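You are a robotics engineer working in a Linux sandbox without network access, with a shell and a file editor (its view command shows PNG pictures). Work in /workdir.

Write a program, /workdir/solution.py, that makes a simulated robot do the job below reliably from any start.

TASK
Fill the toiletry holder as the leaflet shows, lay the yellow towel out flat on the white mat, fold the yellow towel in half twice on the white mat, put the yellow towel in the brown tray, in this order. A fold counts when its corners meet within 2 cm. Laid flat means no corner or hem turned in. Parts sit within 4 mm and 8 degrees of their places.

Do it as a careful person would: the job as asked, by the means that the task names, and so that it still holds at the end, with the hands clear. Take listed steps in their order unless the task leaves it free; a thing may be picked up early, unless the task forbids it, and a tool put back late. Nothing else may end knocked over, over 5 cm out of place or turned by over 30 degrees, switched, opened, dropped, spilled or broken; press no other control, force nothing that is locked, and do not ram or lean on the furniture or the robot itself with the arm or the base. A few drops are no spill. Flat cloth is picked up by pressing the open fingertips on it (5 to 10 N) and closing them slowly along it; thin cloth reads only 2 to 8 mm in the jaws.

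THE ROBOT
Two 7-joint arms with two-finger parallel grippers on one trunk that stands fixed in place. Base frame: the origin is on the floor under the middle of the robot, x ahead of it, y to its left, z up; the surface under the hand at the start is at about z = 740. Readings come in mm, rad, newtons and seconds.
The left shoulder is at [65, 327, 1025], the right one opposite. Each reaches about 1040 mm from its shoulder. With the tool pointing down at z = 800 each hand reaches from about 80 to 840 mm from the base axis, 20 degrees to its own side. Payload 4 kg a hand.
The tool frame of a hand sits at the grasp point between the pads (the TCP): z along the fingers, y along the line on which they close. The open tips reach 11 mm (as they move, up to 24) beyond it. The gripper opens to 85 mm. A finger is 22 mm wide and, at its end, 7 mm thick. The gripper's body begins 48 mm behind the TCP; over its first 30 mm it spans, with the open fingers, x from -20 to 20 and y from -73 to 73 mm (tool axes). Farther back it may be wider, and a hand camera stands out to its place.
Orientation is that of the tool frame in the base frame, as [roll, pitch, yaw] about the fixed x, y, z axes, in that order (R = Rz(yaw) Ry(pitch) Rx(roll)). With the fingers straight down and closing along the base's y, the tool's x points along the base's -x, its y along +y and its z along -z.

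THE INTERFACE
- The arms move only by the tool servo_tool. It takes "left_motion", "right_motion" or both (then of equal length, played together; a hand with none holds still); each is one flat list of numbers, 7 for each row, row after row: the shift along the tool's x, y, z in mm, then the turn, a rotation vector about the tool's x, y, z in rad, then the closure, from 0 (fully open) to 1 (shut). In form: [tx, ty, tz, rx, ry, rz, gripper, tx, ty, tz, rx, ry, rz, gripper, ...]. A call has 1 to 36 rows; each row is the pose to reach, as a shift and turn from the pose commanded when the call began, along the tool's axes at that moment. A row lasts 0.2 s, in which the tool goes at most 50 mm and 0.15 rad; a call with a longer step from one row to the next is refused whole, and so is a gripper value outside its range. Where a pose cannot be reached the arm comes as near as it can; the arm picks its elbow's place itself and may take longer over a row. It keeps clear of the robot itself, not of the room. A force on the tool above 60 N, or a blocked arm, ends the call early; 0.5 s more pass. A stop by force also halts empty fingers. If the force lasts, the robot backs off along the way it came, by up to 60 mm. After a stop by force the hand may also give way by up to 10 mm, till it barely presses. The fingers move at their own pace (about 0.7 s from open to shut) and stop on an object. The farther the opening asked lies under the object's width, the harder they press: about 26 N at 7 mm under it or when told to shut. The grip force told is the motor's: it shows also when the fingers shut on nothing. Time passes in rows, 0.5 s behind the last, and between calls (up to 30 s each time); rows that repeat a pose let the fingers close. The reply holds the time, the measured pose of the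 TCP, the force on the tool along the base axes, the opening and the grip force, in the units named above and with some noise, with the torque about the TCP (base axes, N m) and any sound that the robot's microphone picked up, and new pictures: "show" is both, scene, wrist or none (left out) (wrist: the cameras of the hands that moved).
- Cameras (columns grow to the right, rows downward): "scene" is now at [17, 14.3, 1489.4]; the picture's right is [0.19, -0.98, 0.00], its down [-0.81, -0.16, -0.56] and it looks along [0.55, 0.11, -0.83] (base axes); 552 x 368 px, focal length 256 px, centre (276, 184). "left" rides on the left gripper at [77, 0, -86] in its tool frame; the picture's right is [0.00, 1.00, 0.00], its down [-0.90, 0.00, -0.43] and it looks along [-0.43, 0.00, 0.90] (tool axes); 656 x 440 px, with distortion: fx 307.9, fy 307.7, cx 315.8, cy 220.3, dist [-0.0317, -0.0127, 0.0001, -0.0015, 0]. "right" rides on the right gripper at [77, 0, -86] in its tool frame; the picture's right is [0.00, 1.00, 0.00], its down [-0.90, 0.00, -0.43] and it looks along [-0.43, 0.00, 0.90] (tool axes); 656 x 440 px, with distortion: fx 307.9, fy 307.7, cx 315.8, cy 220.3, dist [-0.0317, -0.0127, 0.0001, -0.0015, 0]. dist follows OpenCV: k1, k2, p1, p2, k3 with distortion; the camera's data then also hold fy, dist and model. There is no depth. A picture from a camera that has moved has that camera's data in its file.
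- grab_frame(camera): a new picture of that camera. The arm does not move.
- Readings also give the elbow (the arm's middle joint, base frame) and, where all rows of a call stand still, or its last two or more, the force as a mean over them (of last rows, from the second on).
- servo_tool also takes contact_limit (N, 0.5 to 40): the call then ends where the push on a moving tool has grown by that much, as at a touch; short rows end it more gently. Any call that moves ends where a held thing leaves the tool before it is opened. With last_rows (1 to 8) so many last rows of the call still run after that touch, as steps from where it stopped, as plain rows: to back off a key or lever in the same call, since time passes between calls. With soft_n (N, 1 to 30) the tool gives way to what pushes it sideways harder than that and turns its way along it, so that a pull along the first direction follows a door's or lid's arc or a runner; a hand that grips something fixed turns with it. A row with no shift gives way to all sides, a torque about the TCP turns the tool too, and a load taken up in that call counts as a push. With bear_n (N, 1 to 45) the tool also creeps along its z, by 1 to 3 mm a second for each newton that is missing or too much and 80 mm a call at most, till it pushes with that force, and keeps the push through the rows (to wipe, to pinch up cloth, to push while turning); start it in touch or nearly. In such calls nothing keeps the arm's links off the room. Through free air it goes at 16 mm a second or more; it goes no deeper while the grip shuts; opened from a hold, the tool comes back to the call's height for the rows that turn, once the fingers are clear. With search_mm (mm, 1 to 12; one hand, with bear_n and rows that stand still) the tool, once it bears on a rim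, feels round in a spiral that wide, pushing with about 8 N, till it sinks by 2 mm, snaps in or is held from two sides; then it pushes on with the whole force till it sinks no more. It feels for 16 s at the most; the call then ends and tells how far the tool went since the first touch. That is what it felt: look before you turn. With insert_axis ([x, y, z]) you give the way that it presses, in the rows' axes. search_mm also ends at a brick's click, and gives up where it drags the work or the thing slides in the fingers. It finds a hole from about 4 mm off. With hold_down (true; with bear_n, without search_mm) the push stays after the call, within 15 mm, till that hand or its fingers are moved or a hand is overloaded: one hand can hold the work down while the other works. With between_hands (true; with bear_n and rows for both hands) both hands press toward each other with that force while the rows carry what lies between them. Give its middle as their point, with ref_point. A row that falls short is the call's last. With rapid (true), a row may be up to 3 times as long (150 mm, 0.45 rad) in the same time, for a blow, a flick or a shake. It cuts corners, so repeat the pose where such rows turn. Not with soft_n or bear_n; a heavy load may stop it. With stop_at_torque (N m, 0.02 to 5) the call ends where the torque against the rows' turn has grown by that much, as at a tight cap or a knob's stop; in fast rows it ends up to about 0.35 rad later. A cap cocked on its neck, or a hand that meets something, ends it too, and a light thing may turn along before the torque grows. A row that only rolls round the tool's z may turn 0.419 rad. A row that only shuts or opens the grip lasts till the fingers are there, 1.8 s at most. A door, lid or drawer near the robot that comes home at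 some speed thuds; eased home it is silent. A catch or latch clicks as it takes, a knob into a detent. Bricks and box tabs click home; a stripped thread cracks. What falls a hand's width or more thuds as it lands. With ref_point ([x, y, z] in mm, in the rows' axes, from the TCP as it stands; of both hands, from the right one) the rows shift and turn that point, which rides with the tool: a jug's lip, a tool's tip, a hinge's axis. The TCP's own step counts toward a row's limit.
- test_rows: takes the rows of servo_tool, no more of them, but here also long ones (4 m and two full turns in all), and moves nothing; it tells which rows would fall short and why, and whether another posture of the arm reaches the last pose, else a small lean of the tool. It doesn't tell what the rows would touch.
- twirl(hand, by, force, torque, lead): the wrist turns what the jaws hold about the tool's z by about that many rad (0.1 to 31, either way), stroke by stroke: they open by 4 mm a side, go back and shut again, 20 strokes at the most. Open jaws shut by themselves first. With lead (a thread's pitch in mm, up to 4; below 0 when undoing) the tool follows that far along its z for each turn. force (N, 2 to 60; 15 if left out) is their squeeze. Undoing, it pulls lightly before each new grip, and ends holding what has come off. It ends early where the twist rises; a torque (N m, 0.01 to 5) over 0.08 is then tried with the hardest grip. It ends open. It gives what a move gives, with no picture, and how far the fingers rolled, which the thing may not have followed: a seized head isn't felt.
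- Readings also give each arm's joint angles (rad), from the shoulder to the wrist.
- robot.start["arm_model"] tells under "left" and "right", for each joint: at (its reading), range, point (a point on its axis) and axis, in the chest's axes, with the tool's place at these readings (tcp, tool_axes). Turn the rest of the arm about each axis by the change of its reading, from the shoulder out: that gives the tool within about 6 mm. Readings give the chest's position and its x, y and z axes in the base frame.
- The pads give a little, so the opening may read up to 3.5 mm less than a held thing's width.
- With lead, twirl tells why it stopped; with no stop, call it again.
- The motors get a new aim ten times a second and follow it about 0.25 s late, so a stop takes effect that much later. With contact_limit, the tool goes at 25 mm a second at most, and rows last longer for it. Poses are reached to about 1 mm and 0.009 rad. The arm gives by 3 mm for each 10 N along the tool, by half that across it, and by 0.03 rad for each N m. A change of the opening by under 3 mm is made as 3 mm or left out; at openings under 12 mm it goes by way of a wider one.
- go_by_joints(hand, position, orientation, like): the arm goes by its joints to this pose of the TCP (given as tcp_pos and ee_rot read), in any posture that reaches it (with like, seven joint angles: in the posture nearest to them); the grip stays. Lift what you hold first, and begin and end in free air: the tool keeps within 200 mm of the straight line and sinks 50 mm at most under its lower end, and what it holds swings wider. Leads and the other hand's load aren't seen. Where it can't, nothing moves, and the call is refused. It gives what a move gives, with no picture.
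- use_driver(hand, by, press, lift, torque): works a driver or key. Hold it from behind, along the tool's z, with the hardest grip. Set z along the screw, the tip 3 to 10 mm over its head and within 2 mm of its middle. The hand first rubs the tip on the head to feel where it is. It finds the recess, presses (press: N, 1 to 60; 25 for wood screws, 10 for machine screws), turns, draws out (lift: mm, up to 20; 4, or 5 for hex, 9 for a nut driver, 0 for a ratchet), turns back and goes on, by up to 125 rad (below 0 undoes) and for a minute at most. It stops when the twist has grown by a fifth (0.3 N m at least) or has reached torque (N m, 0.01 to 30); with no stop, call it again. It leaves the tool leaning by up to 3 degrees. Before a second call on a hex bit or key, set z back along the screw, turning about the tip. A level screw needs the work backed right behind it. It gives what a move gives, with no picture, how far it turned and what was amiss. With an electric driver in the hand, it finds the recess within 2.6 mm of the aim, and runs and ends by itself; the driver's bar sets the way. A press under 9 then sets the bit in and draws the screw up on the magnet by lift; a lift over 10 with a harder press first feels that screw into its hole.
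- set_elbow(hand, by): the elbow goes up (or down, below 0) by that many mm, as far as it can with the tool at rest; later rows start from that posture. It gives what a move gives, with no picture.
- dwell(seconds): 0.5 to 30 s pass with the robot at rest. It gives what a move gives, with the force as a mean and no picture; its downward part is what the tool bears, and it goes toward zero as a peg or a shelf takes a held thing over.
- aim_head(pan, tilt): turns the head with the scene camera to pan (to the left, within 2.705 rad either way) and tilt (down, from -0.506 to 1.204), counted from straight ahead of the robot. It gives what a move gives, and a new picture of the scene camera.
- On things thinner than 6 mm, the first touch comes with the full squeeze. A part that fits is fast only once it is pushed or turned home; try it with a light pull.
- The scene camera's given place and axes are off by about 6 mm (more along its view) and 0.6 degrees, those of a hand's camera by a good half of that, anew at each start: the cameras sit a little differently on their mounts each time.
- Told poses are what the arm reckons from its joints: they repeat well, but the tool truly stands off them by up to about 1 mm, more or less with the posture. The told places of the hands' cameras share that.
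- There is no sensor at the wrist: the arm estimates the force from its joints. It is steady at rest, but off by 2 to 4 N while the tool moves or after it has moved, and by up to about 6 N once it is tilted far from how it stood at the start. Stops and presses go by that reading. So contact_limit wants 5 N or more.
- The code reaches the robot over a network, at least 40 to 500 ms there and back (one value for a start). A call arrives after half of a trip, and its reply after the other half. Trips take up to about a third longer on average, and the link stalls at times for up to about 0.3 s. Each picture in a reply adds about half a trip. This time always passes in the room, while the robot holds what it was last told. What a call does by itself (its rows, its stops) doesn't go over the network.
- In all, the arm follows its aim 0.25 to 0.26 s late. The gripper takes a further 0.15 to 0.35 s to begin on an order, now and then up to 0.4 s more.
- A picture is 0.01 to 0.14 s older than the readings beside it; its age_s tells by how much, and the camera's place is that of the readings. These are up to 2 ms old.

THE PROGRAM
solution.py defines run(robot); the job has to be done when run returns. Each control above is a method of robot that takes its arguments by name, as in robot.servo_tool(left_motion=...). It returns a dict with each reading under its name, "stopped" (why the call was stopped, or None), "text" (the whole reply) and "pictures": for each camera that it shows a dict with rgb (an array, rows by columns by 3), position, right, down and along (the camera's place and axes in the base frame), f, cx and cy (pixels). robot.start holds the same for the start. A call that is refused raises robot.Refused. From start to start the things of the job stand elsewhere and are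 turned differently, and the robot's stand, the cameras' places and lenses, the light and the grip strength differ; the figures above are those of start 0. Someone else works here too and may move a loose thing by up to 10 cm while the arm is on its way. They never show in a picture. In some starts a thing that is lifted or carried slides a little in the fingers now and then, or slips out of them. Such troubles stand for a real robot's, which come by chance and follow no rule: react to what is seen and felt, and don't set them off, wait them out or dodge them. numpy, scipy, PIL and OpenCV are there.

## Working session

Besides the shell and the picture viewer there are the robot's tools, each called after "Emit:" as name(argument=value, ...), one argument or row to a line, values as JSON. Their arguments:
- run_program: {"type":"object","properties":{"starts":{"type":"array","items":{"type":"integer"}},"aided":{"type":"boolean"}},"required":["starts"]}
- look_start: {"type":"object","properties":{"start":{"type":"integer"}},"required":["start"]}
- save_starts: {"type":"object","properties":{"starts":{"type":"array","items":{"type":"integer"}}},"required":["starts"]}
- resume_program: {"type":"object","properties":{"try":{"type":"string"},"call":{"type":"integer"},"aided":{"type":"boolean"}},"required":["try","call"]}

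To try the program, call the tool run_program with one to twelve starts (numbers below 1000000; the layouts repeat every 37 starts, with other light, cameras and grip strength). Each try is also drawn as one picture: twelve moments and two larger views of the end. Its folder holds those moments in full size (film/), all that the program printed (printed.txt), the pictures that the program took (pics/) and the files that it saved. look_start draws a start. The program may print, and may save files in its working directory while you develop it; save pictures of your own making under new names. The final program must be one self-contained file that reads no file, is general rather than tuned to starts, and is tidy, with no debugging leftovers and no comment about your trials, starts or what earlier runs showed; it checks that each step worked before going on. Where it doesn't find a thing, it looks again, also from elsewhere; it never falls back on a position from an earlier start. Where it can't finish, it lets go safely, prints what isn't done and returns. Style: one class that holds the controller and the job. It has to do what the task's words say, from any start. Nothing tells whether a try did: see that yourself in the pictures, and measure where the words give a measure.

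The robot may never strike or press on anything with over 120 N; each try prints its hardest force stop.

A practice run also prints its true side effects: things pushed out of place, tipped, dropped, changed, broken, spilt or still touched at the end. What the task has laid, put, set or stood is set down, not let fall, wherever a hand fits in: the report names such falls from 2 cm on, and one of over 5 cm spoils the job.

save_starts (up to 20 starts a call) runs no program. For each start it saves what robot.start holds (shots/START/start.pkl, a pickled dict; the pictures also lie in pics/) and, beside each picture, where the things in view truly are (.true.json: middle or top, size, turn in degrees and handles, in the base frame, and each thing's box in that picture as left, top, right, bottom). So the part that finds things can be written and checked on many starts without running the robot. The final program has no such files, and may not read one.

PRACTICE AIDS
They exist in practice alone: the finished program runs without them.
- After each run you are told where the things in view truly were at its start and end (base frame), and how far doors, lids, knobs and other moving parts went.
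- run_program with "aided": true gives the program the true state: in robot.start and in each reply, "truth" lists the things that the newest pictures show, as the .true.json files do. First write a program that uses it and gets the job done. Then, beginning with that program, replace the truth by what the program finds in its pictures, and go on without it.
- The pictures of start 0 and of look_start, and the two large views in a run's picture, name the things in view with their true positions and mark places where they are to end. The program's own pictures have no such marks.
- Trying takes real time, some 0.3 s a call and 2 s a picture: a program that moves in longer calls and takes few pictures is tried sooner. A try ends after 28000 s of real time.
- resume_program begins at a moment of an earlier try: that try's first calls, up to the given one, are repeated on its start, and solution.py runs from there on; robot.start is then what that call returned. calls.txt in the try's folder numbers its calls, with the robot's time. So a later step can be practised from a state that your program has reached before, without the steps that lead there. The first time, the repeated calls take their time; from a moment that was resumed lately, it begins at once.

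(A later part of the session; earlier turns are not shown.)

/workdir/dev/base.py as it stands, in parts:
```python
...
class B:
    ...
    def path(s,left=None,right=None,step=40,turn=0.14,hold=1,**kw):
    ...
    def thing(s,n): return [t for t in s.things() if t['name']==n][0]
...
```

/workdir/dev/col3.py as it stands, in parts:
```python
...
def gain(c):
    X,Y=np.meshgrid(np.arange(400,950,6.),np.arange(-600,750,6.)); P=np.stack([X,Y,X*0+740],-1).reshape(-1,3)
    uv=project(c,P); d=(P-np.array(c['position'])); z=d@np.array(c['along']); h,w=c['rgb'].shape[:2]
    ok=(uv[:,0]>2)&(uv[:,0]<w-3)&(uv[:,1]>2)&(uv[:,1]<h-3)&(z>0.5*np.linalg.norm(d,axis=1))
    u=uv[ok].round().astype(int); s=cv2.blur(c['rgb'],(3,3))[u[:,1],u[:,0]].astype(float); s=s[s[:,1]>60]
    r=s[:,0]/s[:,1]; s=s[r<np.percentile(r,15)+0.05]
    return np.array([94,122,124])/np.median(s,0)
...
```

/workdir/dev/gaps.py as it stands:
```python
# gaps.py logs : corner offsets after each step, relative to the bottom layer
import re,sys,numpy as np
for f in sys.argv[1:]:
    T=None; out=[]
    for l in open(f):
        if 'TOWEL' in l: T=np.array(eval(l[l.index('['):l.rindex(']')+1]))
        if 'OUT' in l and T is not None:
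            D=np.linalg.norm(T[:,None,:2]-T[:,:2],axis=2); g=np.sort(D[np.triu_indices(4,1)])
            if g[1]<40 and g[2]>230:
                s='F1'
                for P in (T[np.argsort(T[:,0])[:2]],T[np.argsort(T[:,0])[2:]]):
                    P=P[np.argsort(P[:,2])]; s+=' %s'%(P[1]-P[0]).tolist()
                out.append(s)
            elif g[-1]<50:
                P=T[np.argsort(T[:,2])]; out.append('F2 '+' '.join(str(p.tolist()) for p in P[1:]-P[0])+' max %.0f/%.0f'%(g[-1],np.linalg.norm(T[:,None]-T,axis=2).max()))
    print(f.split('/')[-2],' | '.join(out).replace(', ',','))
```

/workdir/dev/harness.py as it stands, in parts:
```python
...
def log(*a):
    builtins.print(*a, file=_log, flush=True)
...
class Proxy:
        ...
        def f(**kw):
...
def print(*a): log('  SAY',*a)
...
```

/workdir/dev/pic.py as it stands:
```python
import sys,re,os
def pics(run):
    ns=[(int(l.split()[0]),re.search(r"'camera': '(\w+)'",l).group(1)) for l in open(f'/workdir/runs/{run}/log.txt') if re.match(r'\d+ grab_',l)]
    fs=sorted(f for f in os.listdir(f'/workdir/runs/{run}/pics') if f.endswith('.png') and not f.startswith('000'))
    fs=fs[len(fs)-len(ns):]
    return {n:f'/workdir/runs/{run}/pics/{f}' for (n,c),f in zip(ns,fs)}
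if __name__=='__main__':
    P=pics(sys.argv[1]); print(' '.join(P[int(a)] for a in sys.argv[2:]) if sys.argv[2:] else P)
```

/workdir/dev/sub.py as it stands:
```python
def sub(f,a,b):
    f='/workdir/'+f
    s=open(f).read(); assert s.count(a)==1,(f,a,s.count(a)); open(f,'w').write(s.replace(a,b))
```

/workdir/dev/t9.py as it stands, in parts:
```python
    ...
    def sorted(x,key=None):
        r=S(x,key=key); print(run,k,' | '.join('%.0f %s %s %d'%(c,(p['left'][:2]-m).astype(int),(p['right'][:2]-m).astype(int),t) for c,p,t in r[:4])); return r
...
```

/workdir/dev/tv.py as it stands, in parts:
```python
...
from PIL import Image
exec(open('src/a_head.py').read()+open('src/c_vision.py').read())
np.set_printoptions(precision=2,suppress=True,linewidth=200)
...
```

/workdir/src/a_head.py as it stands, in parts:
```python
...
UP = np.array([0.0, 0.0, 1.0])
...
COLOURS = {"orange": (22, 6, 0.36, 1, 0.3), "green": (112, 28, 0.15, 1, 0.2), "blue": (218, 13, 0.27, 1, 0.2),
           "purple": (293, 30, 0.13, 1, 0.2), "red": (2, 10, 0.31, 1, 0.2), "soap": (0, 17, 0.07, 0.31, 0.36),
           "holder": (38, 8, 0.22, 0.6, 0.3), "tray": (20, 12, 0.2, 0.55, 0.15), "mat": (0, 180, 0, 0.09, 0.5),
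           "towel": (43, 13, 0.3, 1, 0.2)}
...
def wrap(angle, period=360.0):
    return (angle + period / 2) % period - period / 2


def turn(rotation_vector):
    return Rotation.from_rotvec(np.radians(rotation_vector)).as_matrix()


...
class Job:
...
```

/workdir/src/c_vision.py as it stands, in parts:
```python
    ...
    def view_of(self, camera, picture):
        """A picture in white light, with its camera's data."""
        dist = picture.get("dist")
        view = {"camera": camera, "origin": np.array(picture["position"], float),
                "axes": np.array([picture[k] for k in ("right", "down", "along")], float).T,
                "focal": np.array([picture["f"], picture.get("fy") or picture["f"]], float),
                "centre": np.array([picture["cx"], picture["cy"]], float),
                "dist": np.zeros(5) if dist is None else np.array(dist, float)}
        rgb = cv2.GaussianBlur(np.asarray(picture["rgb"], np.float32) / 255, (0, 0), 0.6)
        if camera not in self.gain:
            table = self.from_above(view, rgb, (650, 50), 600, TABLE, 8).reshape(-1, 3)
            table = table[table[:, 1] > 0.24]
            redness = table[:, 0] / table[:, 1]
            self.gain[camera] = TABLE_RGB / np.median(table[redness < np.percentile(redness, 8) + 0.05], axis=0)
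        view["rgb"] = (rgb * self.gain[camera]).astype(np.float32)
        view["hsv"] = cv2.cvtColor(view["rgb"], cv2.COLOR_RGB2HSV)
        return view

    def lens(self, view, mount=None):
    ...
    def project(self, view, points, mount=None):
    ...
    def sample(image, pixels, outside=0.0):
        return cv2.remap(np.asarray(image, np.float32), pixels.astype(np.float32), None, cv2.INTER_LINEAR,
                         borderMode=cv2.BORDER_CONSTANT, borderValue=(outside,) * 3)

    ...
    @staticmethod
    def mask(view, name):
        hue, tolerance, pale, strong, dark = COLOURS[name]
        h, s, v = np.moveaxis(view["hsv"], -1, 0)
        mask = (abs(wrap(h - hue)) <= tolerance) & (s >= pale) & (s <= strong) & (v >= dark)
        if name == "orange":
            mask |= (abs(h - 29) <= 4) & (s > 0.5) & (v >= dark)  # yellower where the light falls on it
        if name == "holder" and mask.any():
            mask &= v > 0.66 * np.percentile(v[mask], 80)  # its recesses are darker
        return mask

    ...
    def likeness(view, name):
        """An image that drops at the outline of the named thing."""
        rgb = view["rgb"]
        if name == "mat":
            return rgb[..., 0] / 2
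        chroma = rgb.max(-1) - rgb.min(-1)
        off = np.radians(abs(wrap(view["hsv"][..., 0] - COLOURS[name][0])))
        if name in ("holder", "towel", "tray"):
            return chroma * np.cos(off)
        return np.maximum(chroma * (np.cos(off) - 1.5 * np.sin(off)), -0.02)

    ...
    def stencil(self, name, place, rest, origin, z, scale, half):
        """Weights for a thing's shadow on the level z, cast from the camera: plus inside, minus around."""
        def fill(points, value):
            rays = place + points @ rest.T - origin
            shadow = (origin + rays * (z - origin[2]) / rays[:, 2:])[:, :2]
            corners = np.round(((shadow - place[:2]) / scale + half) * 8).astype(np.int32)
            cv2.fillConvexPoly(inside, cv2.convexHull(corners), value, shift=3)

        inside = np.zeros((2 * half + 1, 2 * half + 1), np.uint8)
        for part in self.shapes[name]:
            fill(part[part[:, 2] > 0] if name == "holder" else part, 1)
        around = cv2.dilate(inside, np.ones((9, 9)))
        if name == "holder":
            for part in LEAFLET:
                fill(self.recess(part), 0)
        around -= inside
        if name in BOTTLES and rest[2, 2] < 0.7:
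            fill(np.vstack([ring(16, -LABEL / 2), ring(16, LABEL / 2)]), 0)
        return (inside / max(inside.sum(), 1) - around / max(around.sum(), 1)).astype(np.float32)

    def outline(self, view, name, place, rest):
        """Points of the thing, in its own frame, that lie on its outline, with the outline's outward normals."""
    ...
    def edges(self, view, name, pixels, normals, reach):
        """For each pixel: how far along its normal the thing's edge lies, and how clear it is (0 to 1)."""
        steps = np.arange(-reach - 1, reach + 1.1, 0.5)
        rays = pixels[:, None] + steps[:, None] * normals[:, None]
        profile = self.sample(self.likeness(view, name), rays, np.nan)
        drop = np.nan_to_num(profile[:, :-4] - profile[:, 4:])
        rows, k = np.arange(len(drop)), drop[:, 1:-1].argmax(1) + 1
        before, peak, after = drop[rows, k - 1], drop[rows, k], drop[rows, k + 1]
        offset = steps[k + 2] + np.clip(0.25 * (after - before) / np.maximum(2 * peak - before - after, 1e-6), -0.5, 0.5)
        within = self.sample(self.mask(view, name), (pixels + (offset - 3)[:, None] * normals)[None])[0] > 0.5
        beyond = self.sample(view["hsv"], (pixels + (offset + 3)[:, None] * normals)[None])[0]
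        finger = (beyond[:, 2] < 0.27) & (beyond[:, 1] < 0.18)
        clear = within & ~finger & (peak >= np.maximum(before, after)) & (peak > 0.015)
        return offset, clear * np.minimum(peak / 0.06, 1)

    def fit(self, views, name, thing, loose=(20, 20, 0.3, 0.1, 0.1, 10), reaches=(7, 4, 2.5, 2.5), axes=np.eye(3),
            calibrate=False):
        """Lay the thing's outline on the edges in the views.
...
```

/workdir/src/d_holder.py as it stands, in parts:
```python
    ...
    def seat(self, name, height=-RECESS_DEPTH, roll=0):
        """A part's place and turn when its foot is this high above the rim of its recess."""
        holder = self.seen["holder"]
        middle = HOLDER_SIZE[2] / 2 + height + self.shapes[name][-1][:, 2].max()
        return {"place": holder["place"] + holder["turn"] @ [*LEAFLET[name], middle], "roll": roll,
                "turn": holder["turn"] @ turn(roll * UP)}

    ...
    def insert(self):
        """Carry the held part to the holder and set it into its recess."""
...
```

View /tmp/a.png

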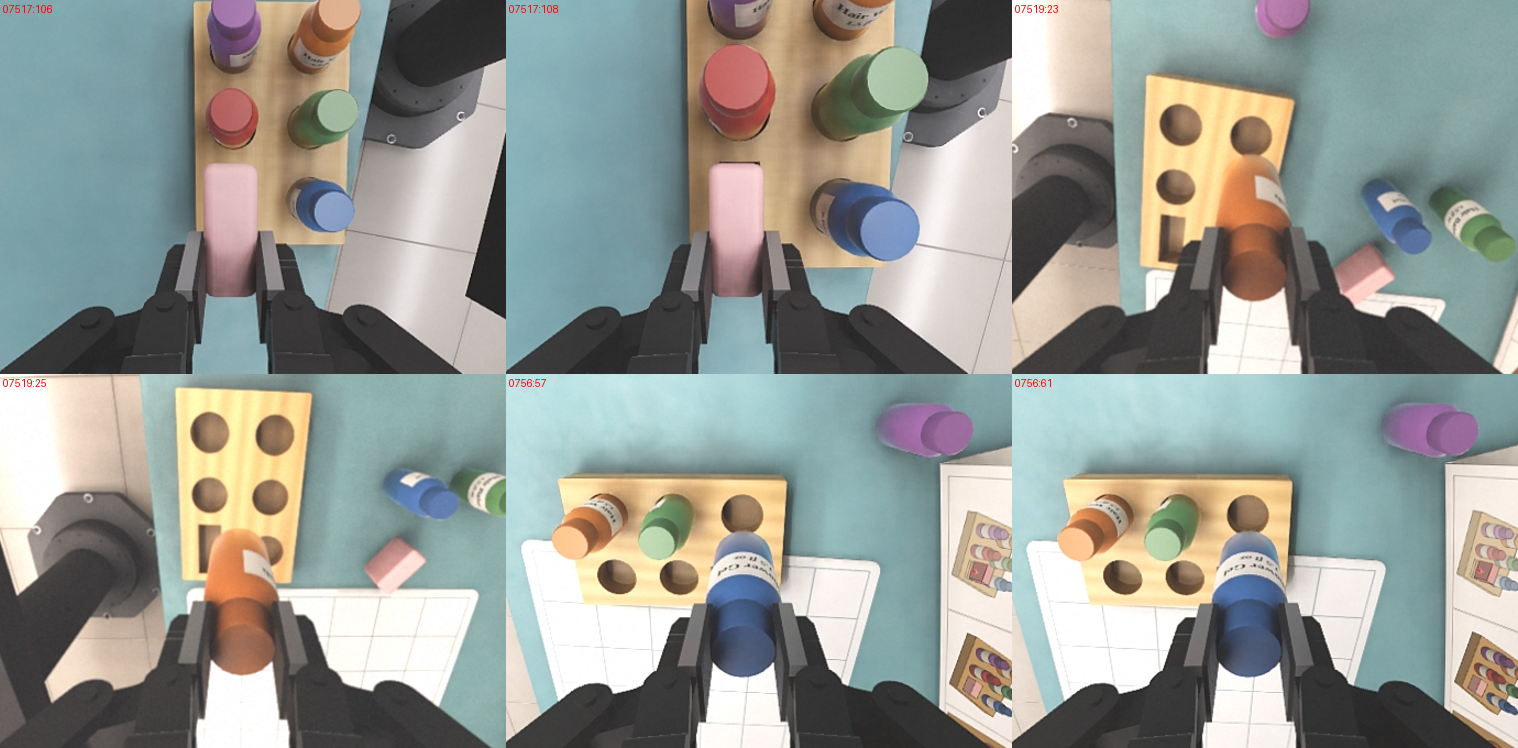

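```bash
cd /workdir; cat dev/off.py | head -40; cat > dev/hv.py <<'E'
# hv.py run n... : offline holder tracking on a run's pictures
import sys,re,json,pickle,glob; sys.path.insert(0,'/workdir/dev')
import numpy as np, cv2
from PIL import Image
from pic import pics
G={}; exec(''.join(open(f).read() for f in sorted(glob.glob('/workdir/src/*.py'))),G); globals().update({k:v for k,v in G.items() if not k.startswith('__')})
class R: start={}
def load(f):
    d=json.load(open(f[:-4]+'.json')); d=d.get('camera',d) if isinstance(d.get('camera'),dict) else d
    d['rgb']=np.array(Image.open(f).convert('RGB')); return d
def tracks(run):
    """yields job, view, n, old support for each holder tracking of a run"""
    L=open(f'/workdir/runs/{run}/log.txt').read().split('\n'); P=pics(run); j=Job(R()); j.mount={k:np.array(v) for k,v in eval([l for l in L if l.startswith('mount')][0][6:]).items()}
    first=[n for n in sorted(P) if 'left' in P[n]][0]; j.view_of('left',load(P[first])); filled=[]
    for i,l in enumerate(L):
        m=re.match(r'  \. is_seated \[<left \d+>, (\w+)\] -> True',l)
        if m and m[1] not in filled: filled.append(m[1])
        if l.startswith('  . track_holder'):
            m=re.match(r'  \. fit \[\[<left (\d+)>\], holder, \{\[(.*?)\] yaw (\S+) tilt (\S+).*support ([\d.]+)\}$',L[i-1])
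            j.seen={'holder':{'place':np.array(m[2].split(),float),'turn':turn(float(m[3])*UP)}}; j.filled=list(filled)
            if float(m[4])>0.8:
                j.seen['holder']['turn']=turn([1.6,0,0])@j.seen['holder']['turn']
            j.seen.update({k:j.seat(k) for k in filled})
            yield j,j.view_of('left',load(P[int(m[1])])),int(m[1]),float(m[5])
if __name__=='__main__':
  for a in sys.argv[1:]:
    run,ns=a.split(':'); ns=eval('['+ns+']')
    for j,v,n,s in tracks(run):
        if n in ns:
            h=j.seen['holder']; pts,nr=j.outline(v,'holder',h['place'],h['turn']); px=j.project(v,h['place']+pts@h['turn'].T)
            hsv=j.sample(v['hsv'],(px-3*nr)[None])[0]; ok=j.sample(j.mask(v,'holder'),(px-3*nr)[None])[0]>.5
            print(run,n,s,'gain',j.gain['left'].round(2),'in mask %.2f'%ok.mean(),'hsv 10/50/90',np.percentile(hsv,[10,50,90],axis=0).T.round(2).tolist()); ns.remove(n)
E
python3 dev/hv.py 075_start17:106,108 075_start19:23,25,66 075_start6:57,61
```

```text
import sys,glob,json,re,pickle,numpy as np,cv2
sys.path.insert(0,'/workdir/dev')
from cam import load
from pic import pics
exec(''.join(open(f).read() for f in sorted(glob.glob('/workdir/src/*.py'))))
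np.set_printoptions(precision=1,suppress=True,linewidth=200)
class R:
    start=pickle.load(open('/workdir/shots/0/start.pkl','rb'))
    Refused=Exception
def truth(start):
    T={}
    for f in glob.glob(f'/workdir/shots/{start%37}/pics/*.true.json')+glob.glob(f'/workdir/shots/{start%37}/*.true.json'):
        d=json.load(open(f)); d=d['things'] if isinstance(d,dict) else d
        for t in d: T.setdefault(t['name'],t)
    return T
075_start17 106 0.62 gain [0.77 0.77 0.74] in mask 0.64 hsv 10/50/90 [[5.6, 34.02, 38.58], [0.17, 0.31, 0.45], [0.45, 0.63, 0.68]]
075_start17 108 0.42 gain [0.77 0.77 0.74] in mask 0.54 hsv 10/50/90 [[3.31, 32.47, 38.26], [0.2, 0.32, 0.44], [0.4, 0.57, 0.69]]
075_start19 23 0.51 gain [0.7  0.75 0.77] in mask 0.44 hsv 10/50/90 [[21.52, 42.63, 52.41], [0.29, 0.34, 0.56], [0.45, 0.7, 0.7]]
075_start19 25 0.2 gain [0.7  0.75 0.77] in mask 0.19 hsv 10/50/90 [[36.8, 52.36, 64.94], [0.27, 0.31, 0.43], [0.67, 0.7, 0.72]]
075_start6 57 0.41 gain [0.75 0.76 0.76] in mask 0.41 hsv 10/50/90 [[38.29, 44.0, 216.44], [0.17, 0.32, 0.42], [0.44, 0.73, 0.74]]
075_start6 61 0.53 gain [0.75 0.76 0.76] in mask 0.52 hsv 10/50/90 [[38.25, 41.93, 216.43], [0.17, 0.32, 0.43], [0.44, 0.72, 0.74]]
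```

```bash
cd /workdir; python3 - <<'E'
import sys; sys.path.insert(0,'/workdir/dev')
from sub import sub
sub('dev/hv.py',"""    for i,l in enumerate(L):
""","""    held=None
    for i,l in enumerate(L):
        m=re.match(r' +TRUE (\\w+) (\\w+).*?(\\[.*\\]) (\\S+) (\\S+)',l)
        if m and m[1]!='toiletry': held=('soap' if m[1]=='pink' else m[1],np.array(eval(m[3])),float(m[4]))
""")
sub('dev/hv.py',"""            yield j,""","""            if held and held[0] not in filled and held[1][2]>795: j.seen[held[0]]={'place':held[1],'turn':turn(held[2]*UP)}
            yield j,""")
E
cat > dev/hv2.py <<'E'
import sys; sys.path.insert(0,'/workdir/dev')
from hv import *
from multiprocessing import Pool
def one(run):
    S=[];E=[];W=[]
    for j,v,n,s in tracks(run):
        h=j.seen['holder']; f=j.fit([v],'holder',h,(3,3,.1,.05,.05,2),(5,3,2.5)); S.append((round(f['support'],2),n)); E.append(np.linalg.norm(f['place']-h['place']))
        if len(S)%3==0:
            for d in ([25,0,0],[0,25,0]): W.append(j.fit([v],'holder',dict(h,place=h['place']+h['turn']@d),(3,3,.1,.05,.05,2),(5,3,2.5))['support'])
        if len(S)>=45: break
    return '%s n%d median %.2f worst %s shift50/90 %s wrong90/max %s'%(run,len(S),np.median([s for s,_ in S]),sorted(S)[:4],np.percentile(E,[50,90]).round(1),np.percentile(W,[90,100]).round(2))
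if __name__=='__main__':
    for r in Pool(4).map(one,sys.argv[1:]): print(r.replace('np.float64',''))
E
nproc; time python3 dev/hv2.py 075_start{1,6,12,13,15,16,17,19}
```

```text
2
075_start1 n20 median 0.80 worst [((0.56), 62), ((0.59), 57), ((0.62), 45), ((0.7), 55)] shift50/90 [0.4 0.8] wrong90/max [0.37 0.49]
075_start6 n45 median 0.63 worst [((0.35), 72), ((0.39), 57), ((0.44), 67), ((0.45), 108)] shift50/90 [0.5 1.1] wrong90/max [0.41 0.52]
075_start12 n22 median 0.83 worst [((0.62), 117), ((0.65), 79), ((0.7), 96), ((0.71), 28)] shift50/90 [0.4 1. ] wrong90/max [0.43 0.49]
075_start13 n20 median 0.82 worst [((0.68), 45), ((0.71), 79), ((0.71), 96), ((0.73), 40)] shift50/90 [0.6 1.2] wrong90/max [0.36 0.47]
075_start15 n27 median 0.83 worst [((0.52), 142), ((0.57), 110), ((0.64), 146), ((0.66), 81)] shift50/90 [0.2 0.6] wrong90/max [0.54 0.56]
075_start16 n22 median 0.76 worst [((0.36), 117), ((0.59), 79), ((0.63), 108), ((0.64), 74)] shift50/90 [0.6 1.2] wrong90/max [0.56 0.68]
075_start17 n45 median 0.77 worst [((0.41), 126), ((0.41), 165), ((0.42), 114), ((0.42), 120)] shift50/90 [0.6 1. ] wrong90/max [0.47 0.49]
075_start19 n45 median 0.63 worst [((0.18), 56), ((0.22), 25), ((0.24), 54), ((0.26), 102)] shift50/90 [0.4 0.8] wrong90/max [0.29 0.36]
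real	0m32.843s
user	0m58.153s
sys	0m0.358s
```

```bash
cd /workdir; python3 - <<'E'
import sys; sys.path.insert(0,'/workdir/dev')
from sub import sub
sub('src/c_vision.py','''        view["hsv"] = cv2.cvtColor(view["rgb"], cv2.COLOR_RGB2HSV)
''','''        view["hsv"] = cv2.cvtColor(view["rgb"], cv2.COLOR_RGB2HSV)
        view["glare"] = rgb[..., 0] > 0.96
''')
sub('src/c_vision.py','''    def mask(view, name):
        hue, tolerance, pale, strong, dark = COLOURS[name]
        h, s, v = np.moveaxis(view["hsv"], -1, 0)
        mask = (abs(wrap(h - hue)) <= tolerance) & (s >= pale) & (s <= strong) & (v >= dark)
        if name == "orange":
            mask |= (abs(h - 29) <= 4) & (s > 0.5) & (v >= dark)  # yellower where the light falls on it
        if name == "holder" and mask.any():
''','''    def mask(view, name, strict=True):
        """Where a view shows the colour of the named thing."""
        hue, tolerance, pale, strong, dark = COLOURS[name]
        h, s, v = np.moveaxis(view["hsv"], -1, 0)
        if not strict:
            tolerance, pale, strong = 2 * tolerance, 0.7 * pale, 1.2 * strong
        mask = (abs(wrap(h - hue)) <= tolerance) & (s >= pale) & (s <= strong) & (v >= dark)
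        if name == "orange":
            mask |= (abs(h - 29) <= 4) & (s > 0.5) & (v >= dark)  # yellower where the light falls on it
        if name in ("holder", "towel"):
            mask |= view["glare"] & (h > hue) & (h < 80) & (s > 0.6 * pale)  # greener where the red is overexposed
        if name == "holder" and strict and mask.any():
''')
sub('src/c_vision.py','''        within = self.sample(self.mask(view, name), (pixels + (offset - 3)[:, None] * normals)[None])[0] > 0.5
''','''        colour = self.mask(view, name, strict=name not in ("holder", "tray"))
        within = self.sample(colour, (pixels + (offset - 3)[:, None] * normals)[None])[0] > 0.5
''')
E
python3 dev/hv2.py 075_start{1,6,12,13,15,16,17,19}; python3 - <<'E'
import sys; sys.path.insert(0,'/workdir/dev')
from sub import sub
sub('src/c_vision.py','''        if name in ("holder", "towel", "tray"):
            return chroma * np.cos(off)
''','''        if name == "holder":
            return chroma * np.cos(off) * rgb[..., 1] / 0.55
        if name in ("towel", "tray"):
            return chroma * np.cos(off)
''')
E
python3 dev/hv2.py 075_start{1,6,12,13,15,16,17,19}
```

```text
075_start1 n20 median 0.89 worst [((0.61), 57), ((0.61), 62), ((0.69), 45), ((0.7), 55)] shift50/90 [0.4 0.9] wrong90/max [0.39 0.52]
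075_start6 n45 median 0.70 worst [((0.47), 165), ((0.49), 137), ((0.51), 192), ((0.53), 151)] shift50/90 [0.5 1. ] wrong90/max [0.41 0.53]
075_start12 n22 median 0.85 worst [((0.64), 117), ((0.72), 96), ((0.78), 45), ((0.79), 28)] shift50/90 [0.4 1. ] wrong90/max [0.47 0.52]
075_start13 n20 median 0.88 worst [((0.72), 45), ((0.72), 96), ((0.74), 40), ((0.75), 79)] shift50/90 [0.6 1.2] wrong90/max [0.37 0.52]
075_start15 n27 median 0.88 worst [((0.59), 110), ((0.62), 142), ((0.71), 146), ((0.72), 64)] shift50/90 [0.2 0.6] wrong90/max [0.58 0.59]
075_start16 n22 median 0.79 worst [((0.61), 117), ((0.62), 79), ((0.64), 108), ((0.67), 23)] shift50/90 [0.7 1.2] wrong90/max [0.56 0.69]
075_start17 n45 median 0.77 worst [((0.41), 165), ((0.42), 147), ((0.43), 114), ((0.43), 153)] shift50/90 [0.6 1. ] wrong90/max [0.49 0.51]
075_start19 n45 median 0.92 worst [((0.75), 185), ((0.76), 54), ((0.79), 56), ((0.79), 169)] shift50/90 [0.4 0.8] wrong90/max [0.37 0.39]
075_start1 n20 median 0.89 worst [((0.62), 62), ((0.64), 57), ((0.71), 45), ((0.71), 55)] shift50/90 [0.4 0.9] wrong90/max [0.38 0.49]
075_start6 n45 median 0.70 worst [((0.46), 137), ((0.48), 165), ((0.5), 192), ((0.53), 151)] shift50/90 [0.6 1.1] wrong90/max [0.4  0.54]
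075_start12 n22 median 0.85 worst [((0.66), 117), ((0.73), 96), ((0.74), 79), ((0.76), 74)] shift50/90 [0.4 1.1] wrong90/max [0.42 0.49]
075_start13 n20 median 0.90 worst [((0.71), 79), ((0.74), 45), ((0.75), 40), ((0.75), 96)] shift50/90 [0.5 1.2] wrong90/max [0.38 0.53]
075_start15 n27 median 0.86 worst [((0.57), 110), ((0.6), 142), ((0.62), 121), ((0.73), 146)] shift50/90 [0.3 0.6] wrong90/max [0.55 0.58]
075_start16 n22 median 0.77 worst [((0.63), 108), ((0.64), 79), ((0.67), 23), ((0.67), 28)] shift50/90 [0.7 1.2] wrong90/max [0.54 0.7 ]
075_start17 n45 median 0.79 worst [((0.41), 114), ((0.42), 120), ((0.42), 147), ((0.42), 165)] shift50/90 [0.7 1. ] wrong90/max [0.47 0.51]
075_start19 n45 median 0.95 worst [((0.74), 173), ((0.75), 159), ((0.75), 169), ((0.76), 185)] shift50/90 [0.4 0.8] wrong90/max [0.37 0.38]
```

```bash
cd /workdir; python3 - <<'E'
import sys; sys.path.insert(0,'/workdir/dev')
from sub import sub
sub('src/c_vision.py','''        if name == "holder":
            return chroma * np.cos(off) * rgb[..., 1] / 0.55
        if name in ("towel", "tray"):
''','''        if name in ("holder", "towel", "tray"):
''')
E
cat > dev/hv3.py <<'E'
import sys; sys.path.insert(0,'/workdir/dev')
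from hv import *
ims=[]
for a in sys.argv[1:]:
    run,ns=a.split(':'); ns=eval('['+ns+']')
    for j,v,n,s in tracks(run):
        if n in ns:
            h=j.fit([v],'holder',j.seen['holder'],(3,3,.1,.05,.05,2),(5,3,2.5)); pts,nr=j.outline(v,'holder',h['place'],h['turn']); px=j.project(v,h['place']+pts@h['turn'].T)
            off,w=j.edges(v,'holder',px,nr,2.5); im=cv2.resize((v['rgb']*330).clip(0,255).astype(np.uint8),None,fx=2,fy=2)
            for p,o,k in zip(px,off,w): cv2.circle(im,tuple((p*2+.5).astype(int)),1,(255,0,0) if k==0 else (0,255,0) if abs(o*k)<1 else (0,0,255),-1)
            ims.append(im[:720,280:1000]); ns.remove(n); print(n,h['support'])
            if not ns: break
Image.fromarray(np.hstack(ims)).save('/tmp/a.png')
E
python3 dev/hv3.py 075_start17:108 075_start6:137
```

```text
108 0.5
137 0.4931506849315068
```

View /tmp/a.png

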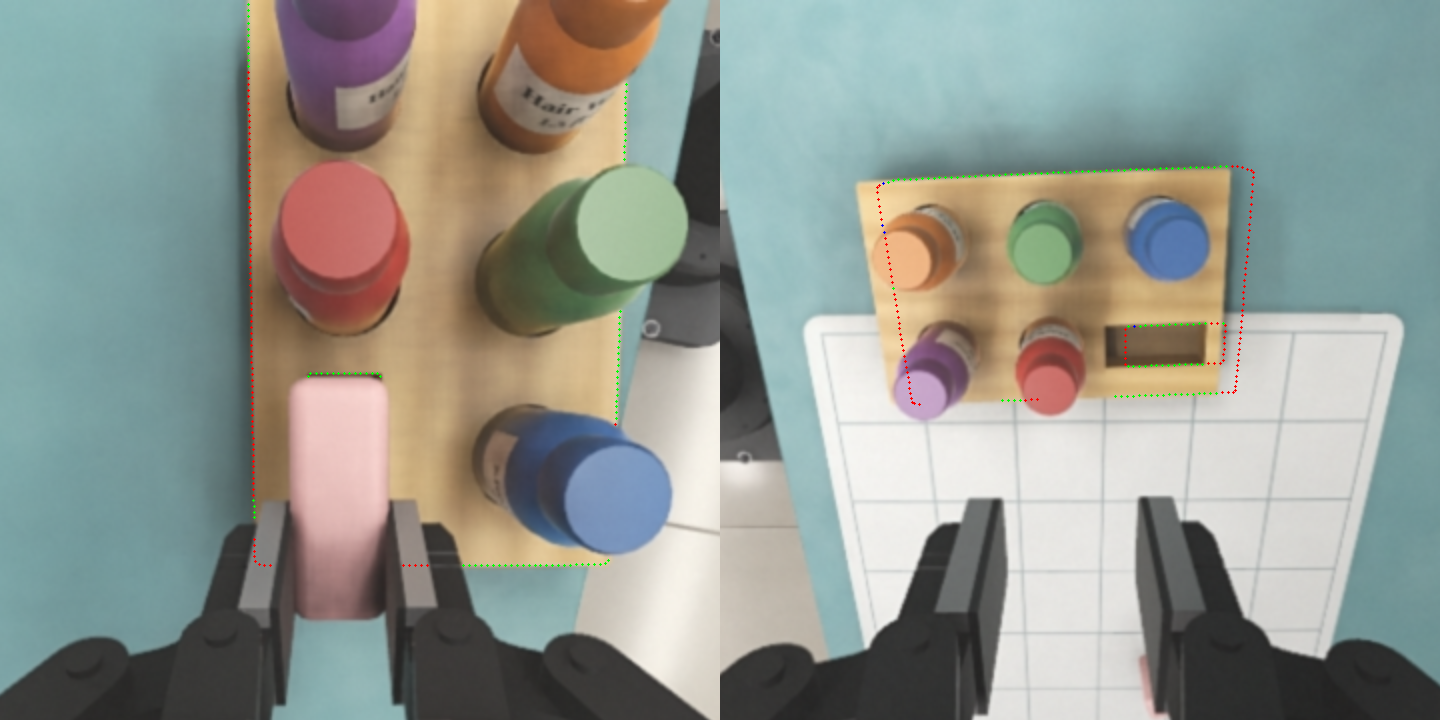

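```bash
cd /workdir && ls src dev | head -100 && wc -l src/*.py && cat dev/mk.sh && cat dev/s2.sh
```

```text
dev:
a.png
b.png
base.py
bg.py
cam.py
col.py
col2.py
col3.py
crop.py
e1.py
e2.py
e3.py
e4.py
fl.py
ftr.py
gaps.py
grips.py
harness.py
hg.py
hv.py
hv2.py
hv3.py
last.sh
leaf.py
lg.sh
m0.png
m12.png
m24.png
m36.png
mk.sh
mont.py
off.py
ort.py
outs.py
p.sh
pic.py
res.py
s2.sh
slides.py
smoke.py
spr.py
st.py
sub.py
sum.sh
t1.py
t2.py
t3.py
t4.py
t5.py
t6.py
t7.py
t8.py
t9.py
ttr.py
tv.py
tv2.py
tv3.py
tv4.py
u.sh
v.py
x_all.py
x_f.py
x_g.py
x_p.py
x_r.py
x_t.py
x_top.py
x_tow.py
x_u.py

src:
a_head.py
b_motion.py
c_vision.py
d_holder.py
e_sight.py
f_cloth.py
g_fold.py
h_tray.py
z_run.py
  114 src/a_head.py
  164 src/b_motion.py
  284 src/c_vision.py
  394 src/d_holder.py
   87 src/e_sight.py
  163 src/f_cloth.py
   48 src/g_fold.py
   59 src/h_tray.py
   85 src/z_run.py
 1398 total
#!/bin/bash
# mk.sh [experiment file] : build solution.py ; without argument the clean program
cd /workdir
if [ -z "$1" ]; then cat src/*.py > solution.py; else cat src/*.py $1 dev/harness.py > solution.py; fi
python3 -m py_compile solution.py && wc -l solution.py
python3 dev/smoke.py
#!/bin/bash
# s2.sh run : one line of steps per start, then the corner offsets
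for f in /workdir/runs/$1*/log.txt; do echo -n "$(basename $(dirname $f)) $(grep -E '^[0-9]+ ' $f | tail -1 | awk '{print $1, $NF"s"}'): "; grep -E "OUT|SAY|Error|Refused" $f | grep -v "raise " | sed -E 's/.*OUT from ([0-9]+) area ([0-9.]+) box \[ *([0-9]+)\. +([0-9]+)\.\] fill ([0-9.]+).*folds ([A-Za-z0-9]+).*/\1:\2,\3x\4,\6/; s/None/-/; s/ *SAY (Trying again: )?/!/' | cut -c1-110 | tr '\n' ' '; echo; done; python3 /workdir/dev/gaps.py /workdir/runs/$1*/log.txt
```

```bash
cd /workdir && cat src/a_head.py src/b_motion.py
```

```text
"""Fill the toiletry holder, then spread the towel on the mat, fold it twice and put it in the tray.

Lengths are in mm and angles in degrees. A hand's pose is [x, y, z, yaw, lean x, lean y, opening]:
the place of its shut fingertips, the bearing of its camera, and the way the fingers lean from
straight down.
"""
from itertools import permutations

import cv2
import numpy as np
from scipy.ndimage import gaussian_filter1d, maximum_filter1d
from scipy.optimize import least_squares
from scipy.spatial.transform import Rotation

HANDS = ("left", "right")
SHOULDER = {"left": np.array([60.0, 330.0, 1025.0]), "right": np.array([60.0, -330.0, 1025.0])}
FULL_OPENING = 85.3
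TIP = 24.0  # from the TCP to the shut fingertips
CAMERA = np.array([77.0, 0.0, -86.0 - TIP])  # from the shut fingertips, in the tool's axes
UP = np.array([0.0, 0.0, 1.0])
# The hand as balls [x, y, z, radius] about the shut fingertips; those of a finger ride on its pad.
FINGER_BALLS = np.array([[x, y, z, r] for x in (-7, 7)
                         for y, z, r in ((3.5, -4, 4), (8, -22, 6), (17, -38, 8), (24, -52, 8))], float)
BODY_BALLS = np.array([[0, 48, -88, 18], [0, 15, -95, 22], [0, 10, -125, 36], [0, 0, -170, 48], [0, 0, -230, 48],
                       [50, 10, -135, 20], [82, 12, -118, 19], [82, 32, -118, 19]], float)
DIRECTIONS = np.array([d / np.linalg.norm(d) for d in np.mgrid[-2:3, -2:3, -2:3].reshape(3, -1).T if d.any()])

TABLE = 740.0
TABLE_RGB = np.array([0.37, 0.48, 0.487])  # in white light
TOWEL = 290.0
HOLDER_SIZE = (176.0, 112.0, 28.0)
RECESS_DEPTH = 20.0
SOAP_SIZE = (50.0, 20.0, 45.0)
MAT_SIZE = (340.0, 350.0, 2.0)
TRAY_SIZE = (215.0, 215.0, 24.0)
BOTTLE_RINGS = (((13, -43), (16, -39), (16, 15), (15, 19), (12.5, 23)), ((11.75, 23), (11.75, 43)))
LABEL = 22.0

# The leaflet's steps, with each part's place in the holder as seen from above.
LEAFLET = {"orange": (-54, 28), "green": (0, 28), "blue": (54, 28),
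           "purple": (-54, -28), "red": (0, -28), "soap": (54, -28)}
BOTTLES = [name for name in LEAFLET if name != "soap"]

# Hue, its tolerance, least and most saturation, least brightness.
COLOURS = {"orange": (22, 6, 0.36, 1, 0.3), "green": (112, 28, 0.15, 1, 0.2), "blue": (218, 13, 0.27, 1, 0.2),
           "purple": (293, 30, 0.13, 1, 0.2), "red": (2, 10, 0.31, 1, 0.2), "soap": (0, 17, 0.07, 0.31, 0.36),
           "holder": (38, 8, 0.22, 0.6, 0.3), "tray": (20, 12, 0.2, 0.55, 0.15), "mat": (0, 180, 0, 0.09, 0.5),
           "towel": (43, 13, 0.3, 1, 0.2)}


class Setback(Exception):
    """A step did not come out as it should."""


def unit(v):
    return np.asarray(v, float) / max(np.linalg.norm(v), 1e-9)


def heading(angle):
    return np.array([np.cos(np.radians(angle)), np.sin(np.radians(angle))])


def bearing(v):
    return np.degrees(np.arctan2(v[1], v[0]))


def across(v):
    return np.array([-v[1], v[0]])


def wrap(angle, period=360.0):
    return (angle + period / 2) % period - period / 2


def turn(rotation_vector):
    return Rotation.from_rotvec(np.radians(rotation_vector)).as_matrix()


def frame(pose):
    """The tool's axes at a pose."""
    return turn([pose[5], -pose[4], 0]) @ turn(pose[3] * UP) @ np.diag([1.0, -1.0, -1.0])


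def ring(radius, z, count=36):
    return np.array([[*(radius * heading(a)), z] for a in np.arange(count) * 360 / count])


def rounded_box(size, radius, flat=False):
    """Points whose hull is a box with round edges; with flat, only its upright edges are round."""
    corners = np.array([[x, y, z] for x in (-1, 1) for y in (-1, 1) for z in (-1, 1)])
    inner = np.array(size) / 2 - radius * np.array([1, 1, 0 if flat else 1])
    levels = (0,) if flat else (-1, -0.7, 0, 0.7, 1)
    ball = np.vstack([ring(radius * np.sqrt(1 - s * s), radius * s, 8) for s in levels])
    return ((corners * inner)[:, None] + ball).reshape(-1, 3)


class Job:
    def __init__(self, robot):
        self.robot = robot
        self.state = dict(robot.start)
        self.opening = {h: FULL_OPENING for h in HANDS}
        self.gain = {}
        self.mount = {camera: np.zeros(6) for camera in (*HANDS, "scene")}
        self.seen = {}
        self.filled = []
        self.held = None
        self.towel = None
        self.pinched = {}
        self.tried = []
        self.shapes = {name: [np.vstack([ring(*r) for r in part]) for part in BOTTLE_RINGS] for name in BOTTLES}
        self.shapes.update(soap=[rounded_box(SOAP_SIZE, 2.5)], holder=[rounded_box(HOLDER_SIZE, 2, True)],
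                           mat=[rounded_box(MAT_SIZE, 12, True)], tray=[rounded_box(TRAY_SIZE, 10, True)])
        self.extents = {name: [(part @ DIRECTIONS.T).max(0) for part in parts] for name, parts in self.shapes.items()}

    # ---------------------------------------------------------------- arms

    def pose(self, hand):
        axes = Rotation.from_euler("xyz", self.state[hand + "_ee_rot"]).as_matrix()
        return self.pose_at(hand, self.state[hand + "_tcp_pos"] + TIP * axes[:, 2], axes, self.opening[hand])

    @staticmethod
    def pose_at(hand, tips, axes, opening):
        lean = unit(axes[:2, 2]) * np.degrees(np.arccos(np.clip(-axes[2, 2], -1, 1)))
        yaw = bearing(turn([-lean[1], lean[0], 0]) @ axes[:, 0])
        outward = bearing(tips - SHOULDER[hand])
        return np.array([*tips, outward + wrap(yaw - outward), *lean, opening])

    @staticmethod
    def changed(pose, shift=(0, 0, 0), z=None, opening=None):
        pose = np.array(pose, float)
        pose[:3] += shift
        pose[2] = pose[2] if z is None else z
        pose[6] = pose[6] if opening is None else opening
        return pose

    def width(self, hand):
        return self.state[hand + "_gripper_width"]

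    @staticmethod
    def slack(hand, pose):
        """Roughly how far, in mm, a pose lies inside what the arm reaches with its elbow up."""
        upper_arm, forearm, wrist_to_tips = 420.8, 314.4, 309.5 + TIP
        fingers = frame(pose)[:, 2]
        wrist = pose[:3] - wrist_to_tips * fingers - SHOULDER[hand]
        span = np.linalg.norm(wrist)
        if not 270 < span < 705:
            return min(705 - span, span - 270)
        slope = np.arcsin(wrist[2] / span) - np.arccos((span ** 2 + forearm ** 2 - upper_arm ** 2) / (2 * span * forearm))
        bend = np.degrees(np.arccos(np.append(unit(wrist[:2]) * np.cos(slope), np.sin(slope)) @ fingers))
        roll = abs(pose[3] - bearing(wrist))
        return min(705 - span, span - 270, 3 * (108 - bend), 3 * (152 - roll))

    @staticmethod
    def balls(pose):
        """Balls that cover a hand at this pose: their centres, their radii, and which lie behind the fingertips."""
        half = np.vstack([FINGER_BALLS + [0, pose[6] / 2, 0, 0], BODY_BALLS])
        balls = np.vstack([half, half * [1, -1, 1, 1]])
        return pose[:3] + balls[:, :3] @ frame(pose).T, balls[:, 3], balls[:, 2] < -30

    def clearance(self, pose, ignore=(), fingertips=True):
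        """The least gap between a hand at this pose, with or without its fingertips, and the things on the table."""
        centres, radii, behind = self.balls(pose)
        gaps = [(centres[:, 2] - radii - TABLE)[behind].min()]
        for name, thing in self.seen.items():
            if name not in ignore and name != "mat":
                along = (centres - thing["place"]) @ thing["turn"] @ DIRECTIONS.T
                gaps += [((along - extent).max(1) - radii)[behind | fingertips].min() for extent in self.extents[name]]
        return min(gaps)

    def arrange(self, poses, pinching=False):
        """The hands' poses, leaning as far as their reach, each other and the things on the table demand.

        Each keeps the height of its lowest edge. Hands that are to pinch keep their two fingertips
        level with each other as far as they can.
        """
        def dip(pose):
            return abs(frame(pose)[2, :2]) @ [11, pose[6] / 2 + 7]

        def leaned(x):
            new = {}
            for (hand, pose), (along, aside) in zip(poses.items(), x.reshape(-1, 2)):
                lean = along * heading(pose[3]) + aside * heading(pose[3] + 90) / (6 if pinching else 1)
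                lowest_edge = 7 * np.tanh(along / 15) * heading(pose[3]) * pinching
                new[hand] = pose + [*lowest_edge, 0, 0, *lean, 0]
                new[hand][2] += dip(new[hand]) - dip(pose)
            return new

        def misfit(x):
            new = leaned(x)
            room = [self.slack(hand, pose) - 8 for hand, pose in new.items()]
            room += [(self.clearance(pose, fingertips=False) - 10) / 2 for pose in new.values()]
            if len(new) == 2:
                (left, left_radii, _), (right, right_radii, _) = map(self.balls, new.values())
                room.append((np.linalg.norm(left[:, None] - right, axis=2) - left_radii[:, None] - right_radii).min() - 16)
            return np.append(0.12 * x, np.minimum(room, 0))

        return leaned(least_squares(misfit, np.zeros(2 * len(poses)), x_scale=20, max_nfev=15, ftol=1e-3).x)

    def within_reach(self, hand, pose):
        """The pose, leaning toward or away from the shoulder as far as the reach demands."""
        outward = unit((pose[:3] - SHOULDER[hand])[:2])
        options = [np.array(pose) + [0, 0, 0, 0, *(lean * outward), 0] for lean in sorted(range(-30, 61), key=abs)]
        return max(options, key=lambda option: min(self.slack(hand, option), 0))

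    def motion(self, hand, poses):
        """Poses as the flat list of rows that the robot takes."""
        now = self.pose(hand)
        axes = frame(now)
        return [float(v) for pose in poses for v in (
            *(pose[:3] - TIP * frame(pose)[:, 2] - now[:3] + TIP * axes[:, 2]) @ axes,
            *Rotation.from_matrix(axes.T @ frame(pose)).as_rotvec(), np.clip(1 - pose[6] / FULL_OPENING, 0, 1))]

    def play(self, rows, **options):
        """Run rows of poses, one list for each hand. Returns why they ended early, or None."""
        for first in range(0, len(next(iter(rows.values()))), 36):
            part = {hand: poses[first:first + 36] for hand, poses in rows.items()}
            reply = self.robot.servo_tool(**{hand + "_motion": self.motion(hand, part[hand]) for hand in part}, **options)
            self.state.update(reply)
            self.opening.update({hand: poses[-1][6] for hand, poses in part.items()})
            miss = max(np.linalg.norm(self.pose(hand)[:6] - poses[-1][:6]) for hand, poses in part.items())
            if reply["stopped"] or ("out of reach" in reply["text"] and miss > 4):
                return reply["stopped"] or "out of reach"
        return None

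    def follow(self, paths, step=42, rest=1, **options):
        """Take the hands in step through their lists of poses. Returns why they ended early, or None."""
        rows = {hand: [self.pose(hand)] for hand in paths}
        for goals in zip(*paths.values()):
            legs = [np.asarray(goal, float) - rows[hand][-1] for hand, goal in zip(paths, goals)]
            count = int(max(max(np.linalg.norm(leg[:3]) / step, np.linalg.norm(leg[3:6]) / 7) for leg in legs)) + 1
            for hand, leg in zip(paths, legs):
                rows[hand] += [rows[hand][-1] + leg * (i + 1) / count for i in range(count)]
        return self.play({hand: poses[1:] + poses[-1:] * rest for hand, poses in rows.items()}, **options)

    def move(self, paths, **options):
        """Follow paths that nothing should get in the way of."""
        stopped = self.follow(paths, **options)
        if stopped:
            raise Setback(f"a move ended early: {stopped}")

    def travel(self, hand, goal, height=925):
        """Go to a pose by way of a height at which the hand clears what stands on the table."""
        now = self.pose(hand)
        level = max(height, min(now[2], goal[2]))
        up = [self.within_reach(hand, self.changed(now, z=level))] if now[2] < level - 5 else []
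        over = [self.within_reach(hand, self.changed(goal, z=level))] if goal[2] < level - 5 else []
        self.move({hand: up + over + [goal]})

    def set_opening(self, hand, opening):
        self.play({hand: [self.changed(self.pose(hand), opening=opening)] * 3})

    def take_posture(self, hand):
        """Bring an arm, elbow up, to the pose from which it works."""
        side = 1 if hand == "left" else -1
        orientation = Rotation.from_matrix(frame([0, 0, 0, 90 * side, 0, 0])).as_euler("xyz").tolist()
        for x, y, z in ((450, 330, 1050), (480, 420, 1100), (520, 260, 1020)):
            try:
                return self.state.update(self.robot.go_by_joints(
                    hand=hand, position=[x, y * side, z], orientation=orientation, like=[0, 0.4, 0, 1.5, 0, 1.2, -1.57]))
            except self.robot.Refused:
                continue
        raise Setback(f"the {hand} arm cannot take its posture")

    def over(self, hand, point, height, yaw, lean=(0, 0)):
        """A pose with the hand's camera at a height above a point, which it sees clear of the fingers."""
        aside = max(0.22 - unit(lean) @ heading(yaw) * np.tan(np.radians(np.linalg.norm(lean))), 0) * (height - TABLE)
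        pose = np.array([*(point[:2] + aside * heading(yaw)), height, yaw, *lean, self.opening[hand]], float)
        return self.changed(pose, -frame(pose) @ CAMERA)

    def vantage(self, hand, point, height):
        """A pose from which the hand's camera sees a wide field round a point, clear of the fingers."""
        for lean in range(12, 50, 2):
            aside = np.tan(np.radians(12 - lean)) * (height - TABLE)
            pose = np.array([point[0] + aside, point[1], height, 0, lean, 0, FULL_OPENING * (self.opening[hand] > 0)])
            pose = self.changed(pose, -frame(pose) @ CAMERA)
            if self.slack(hand, pose) > 8:
                break
        return pose
```

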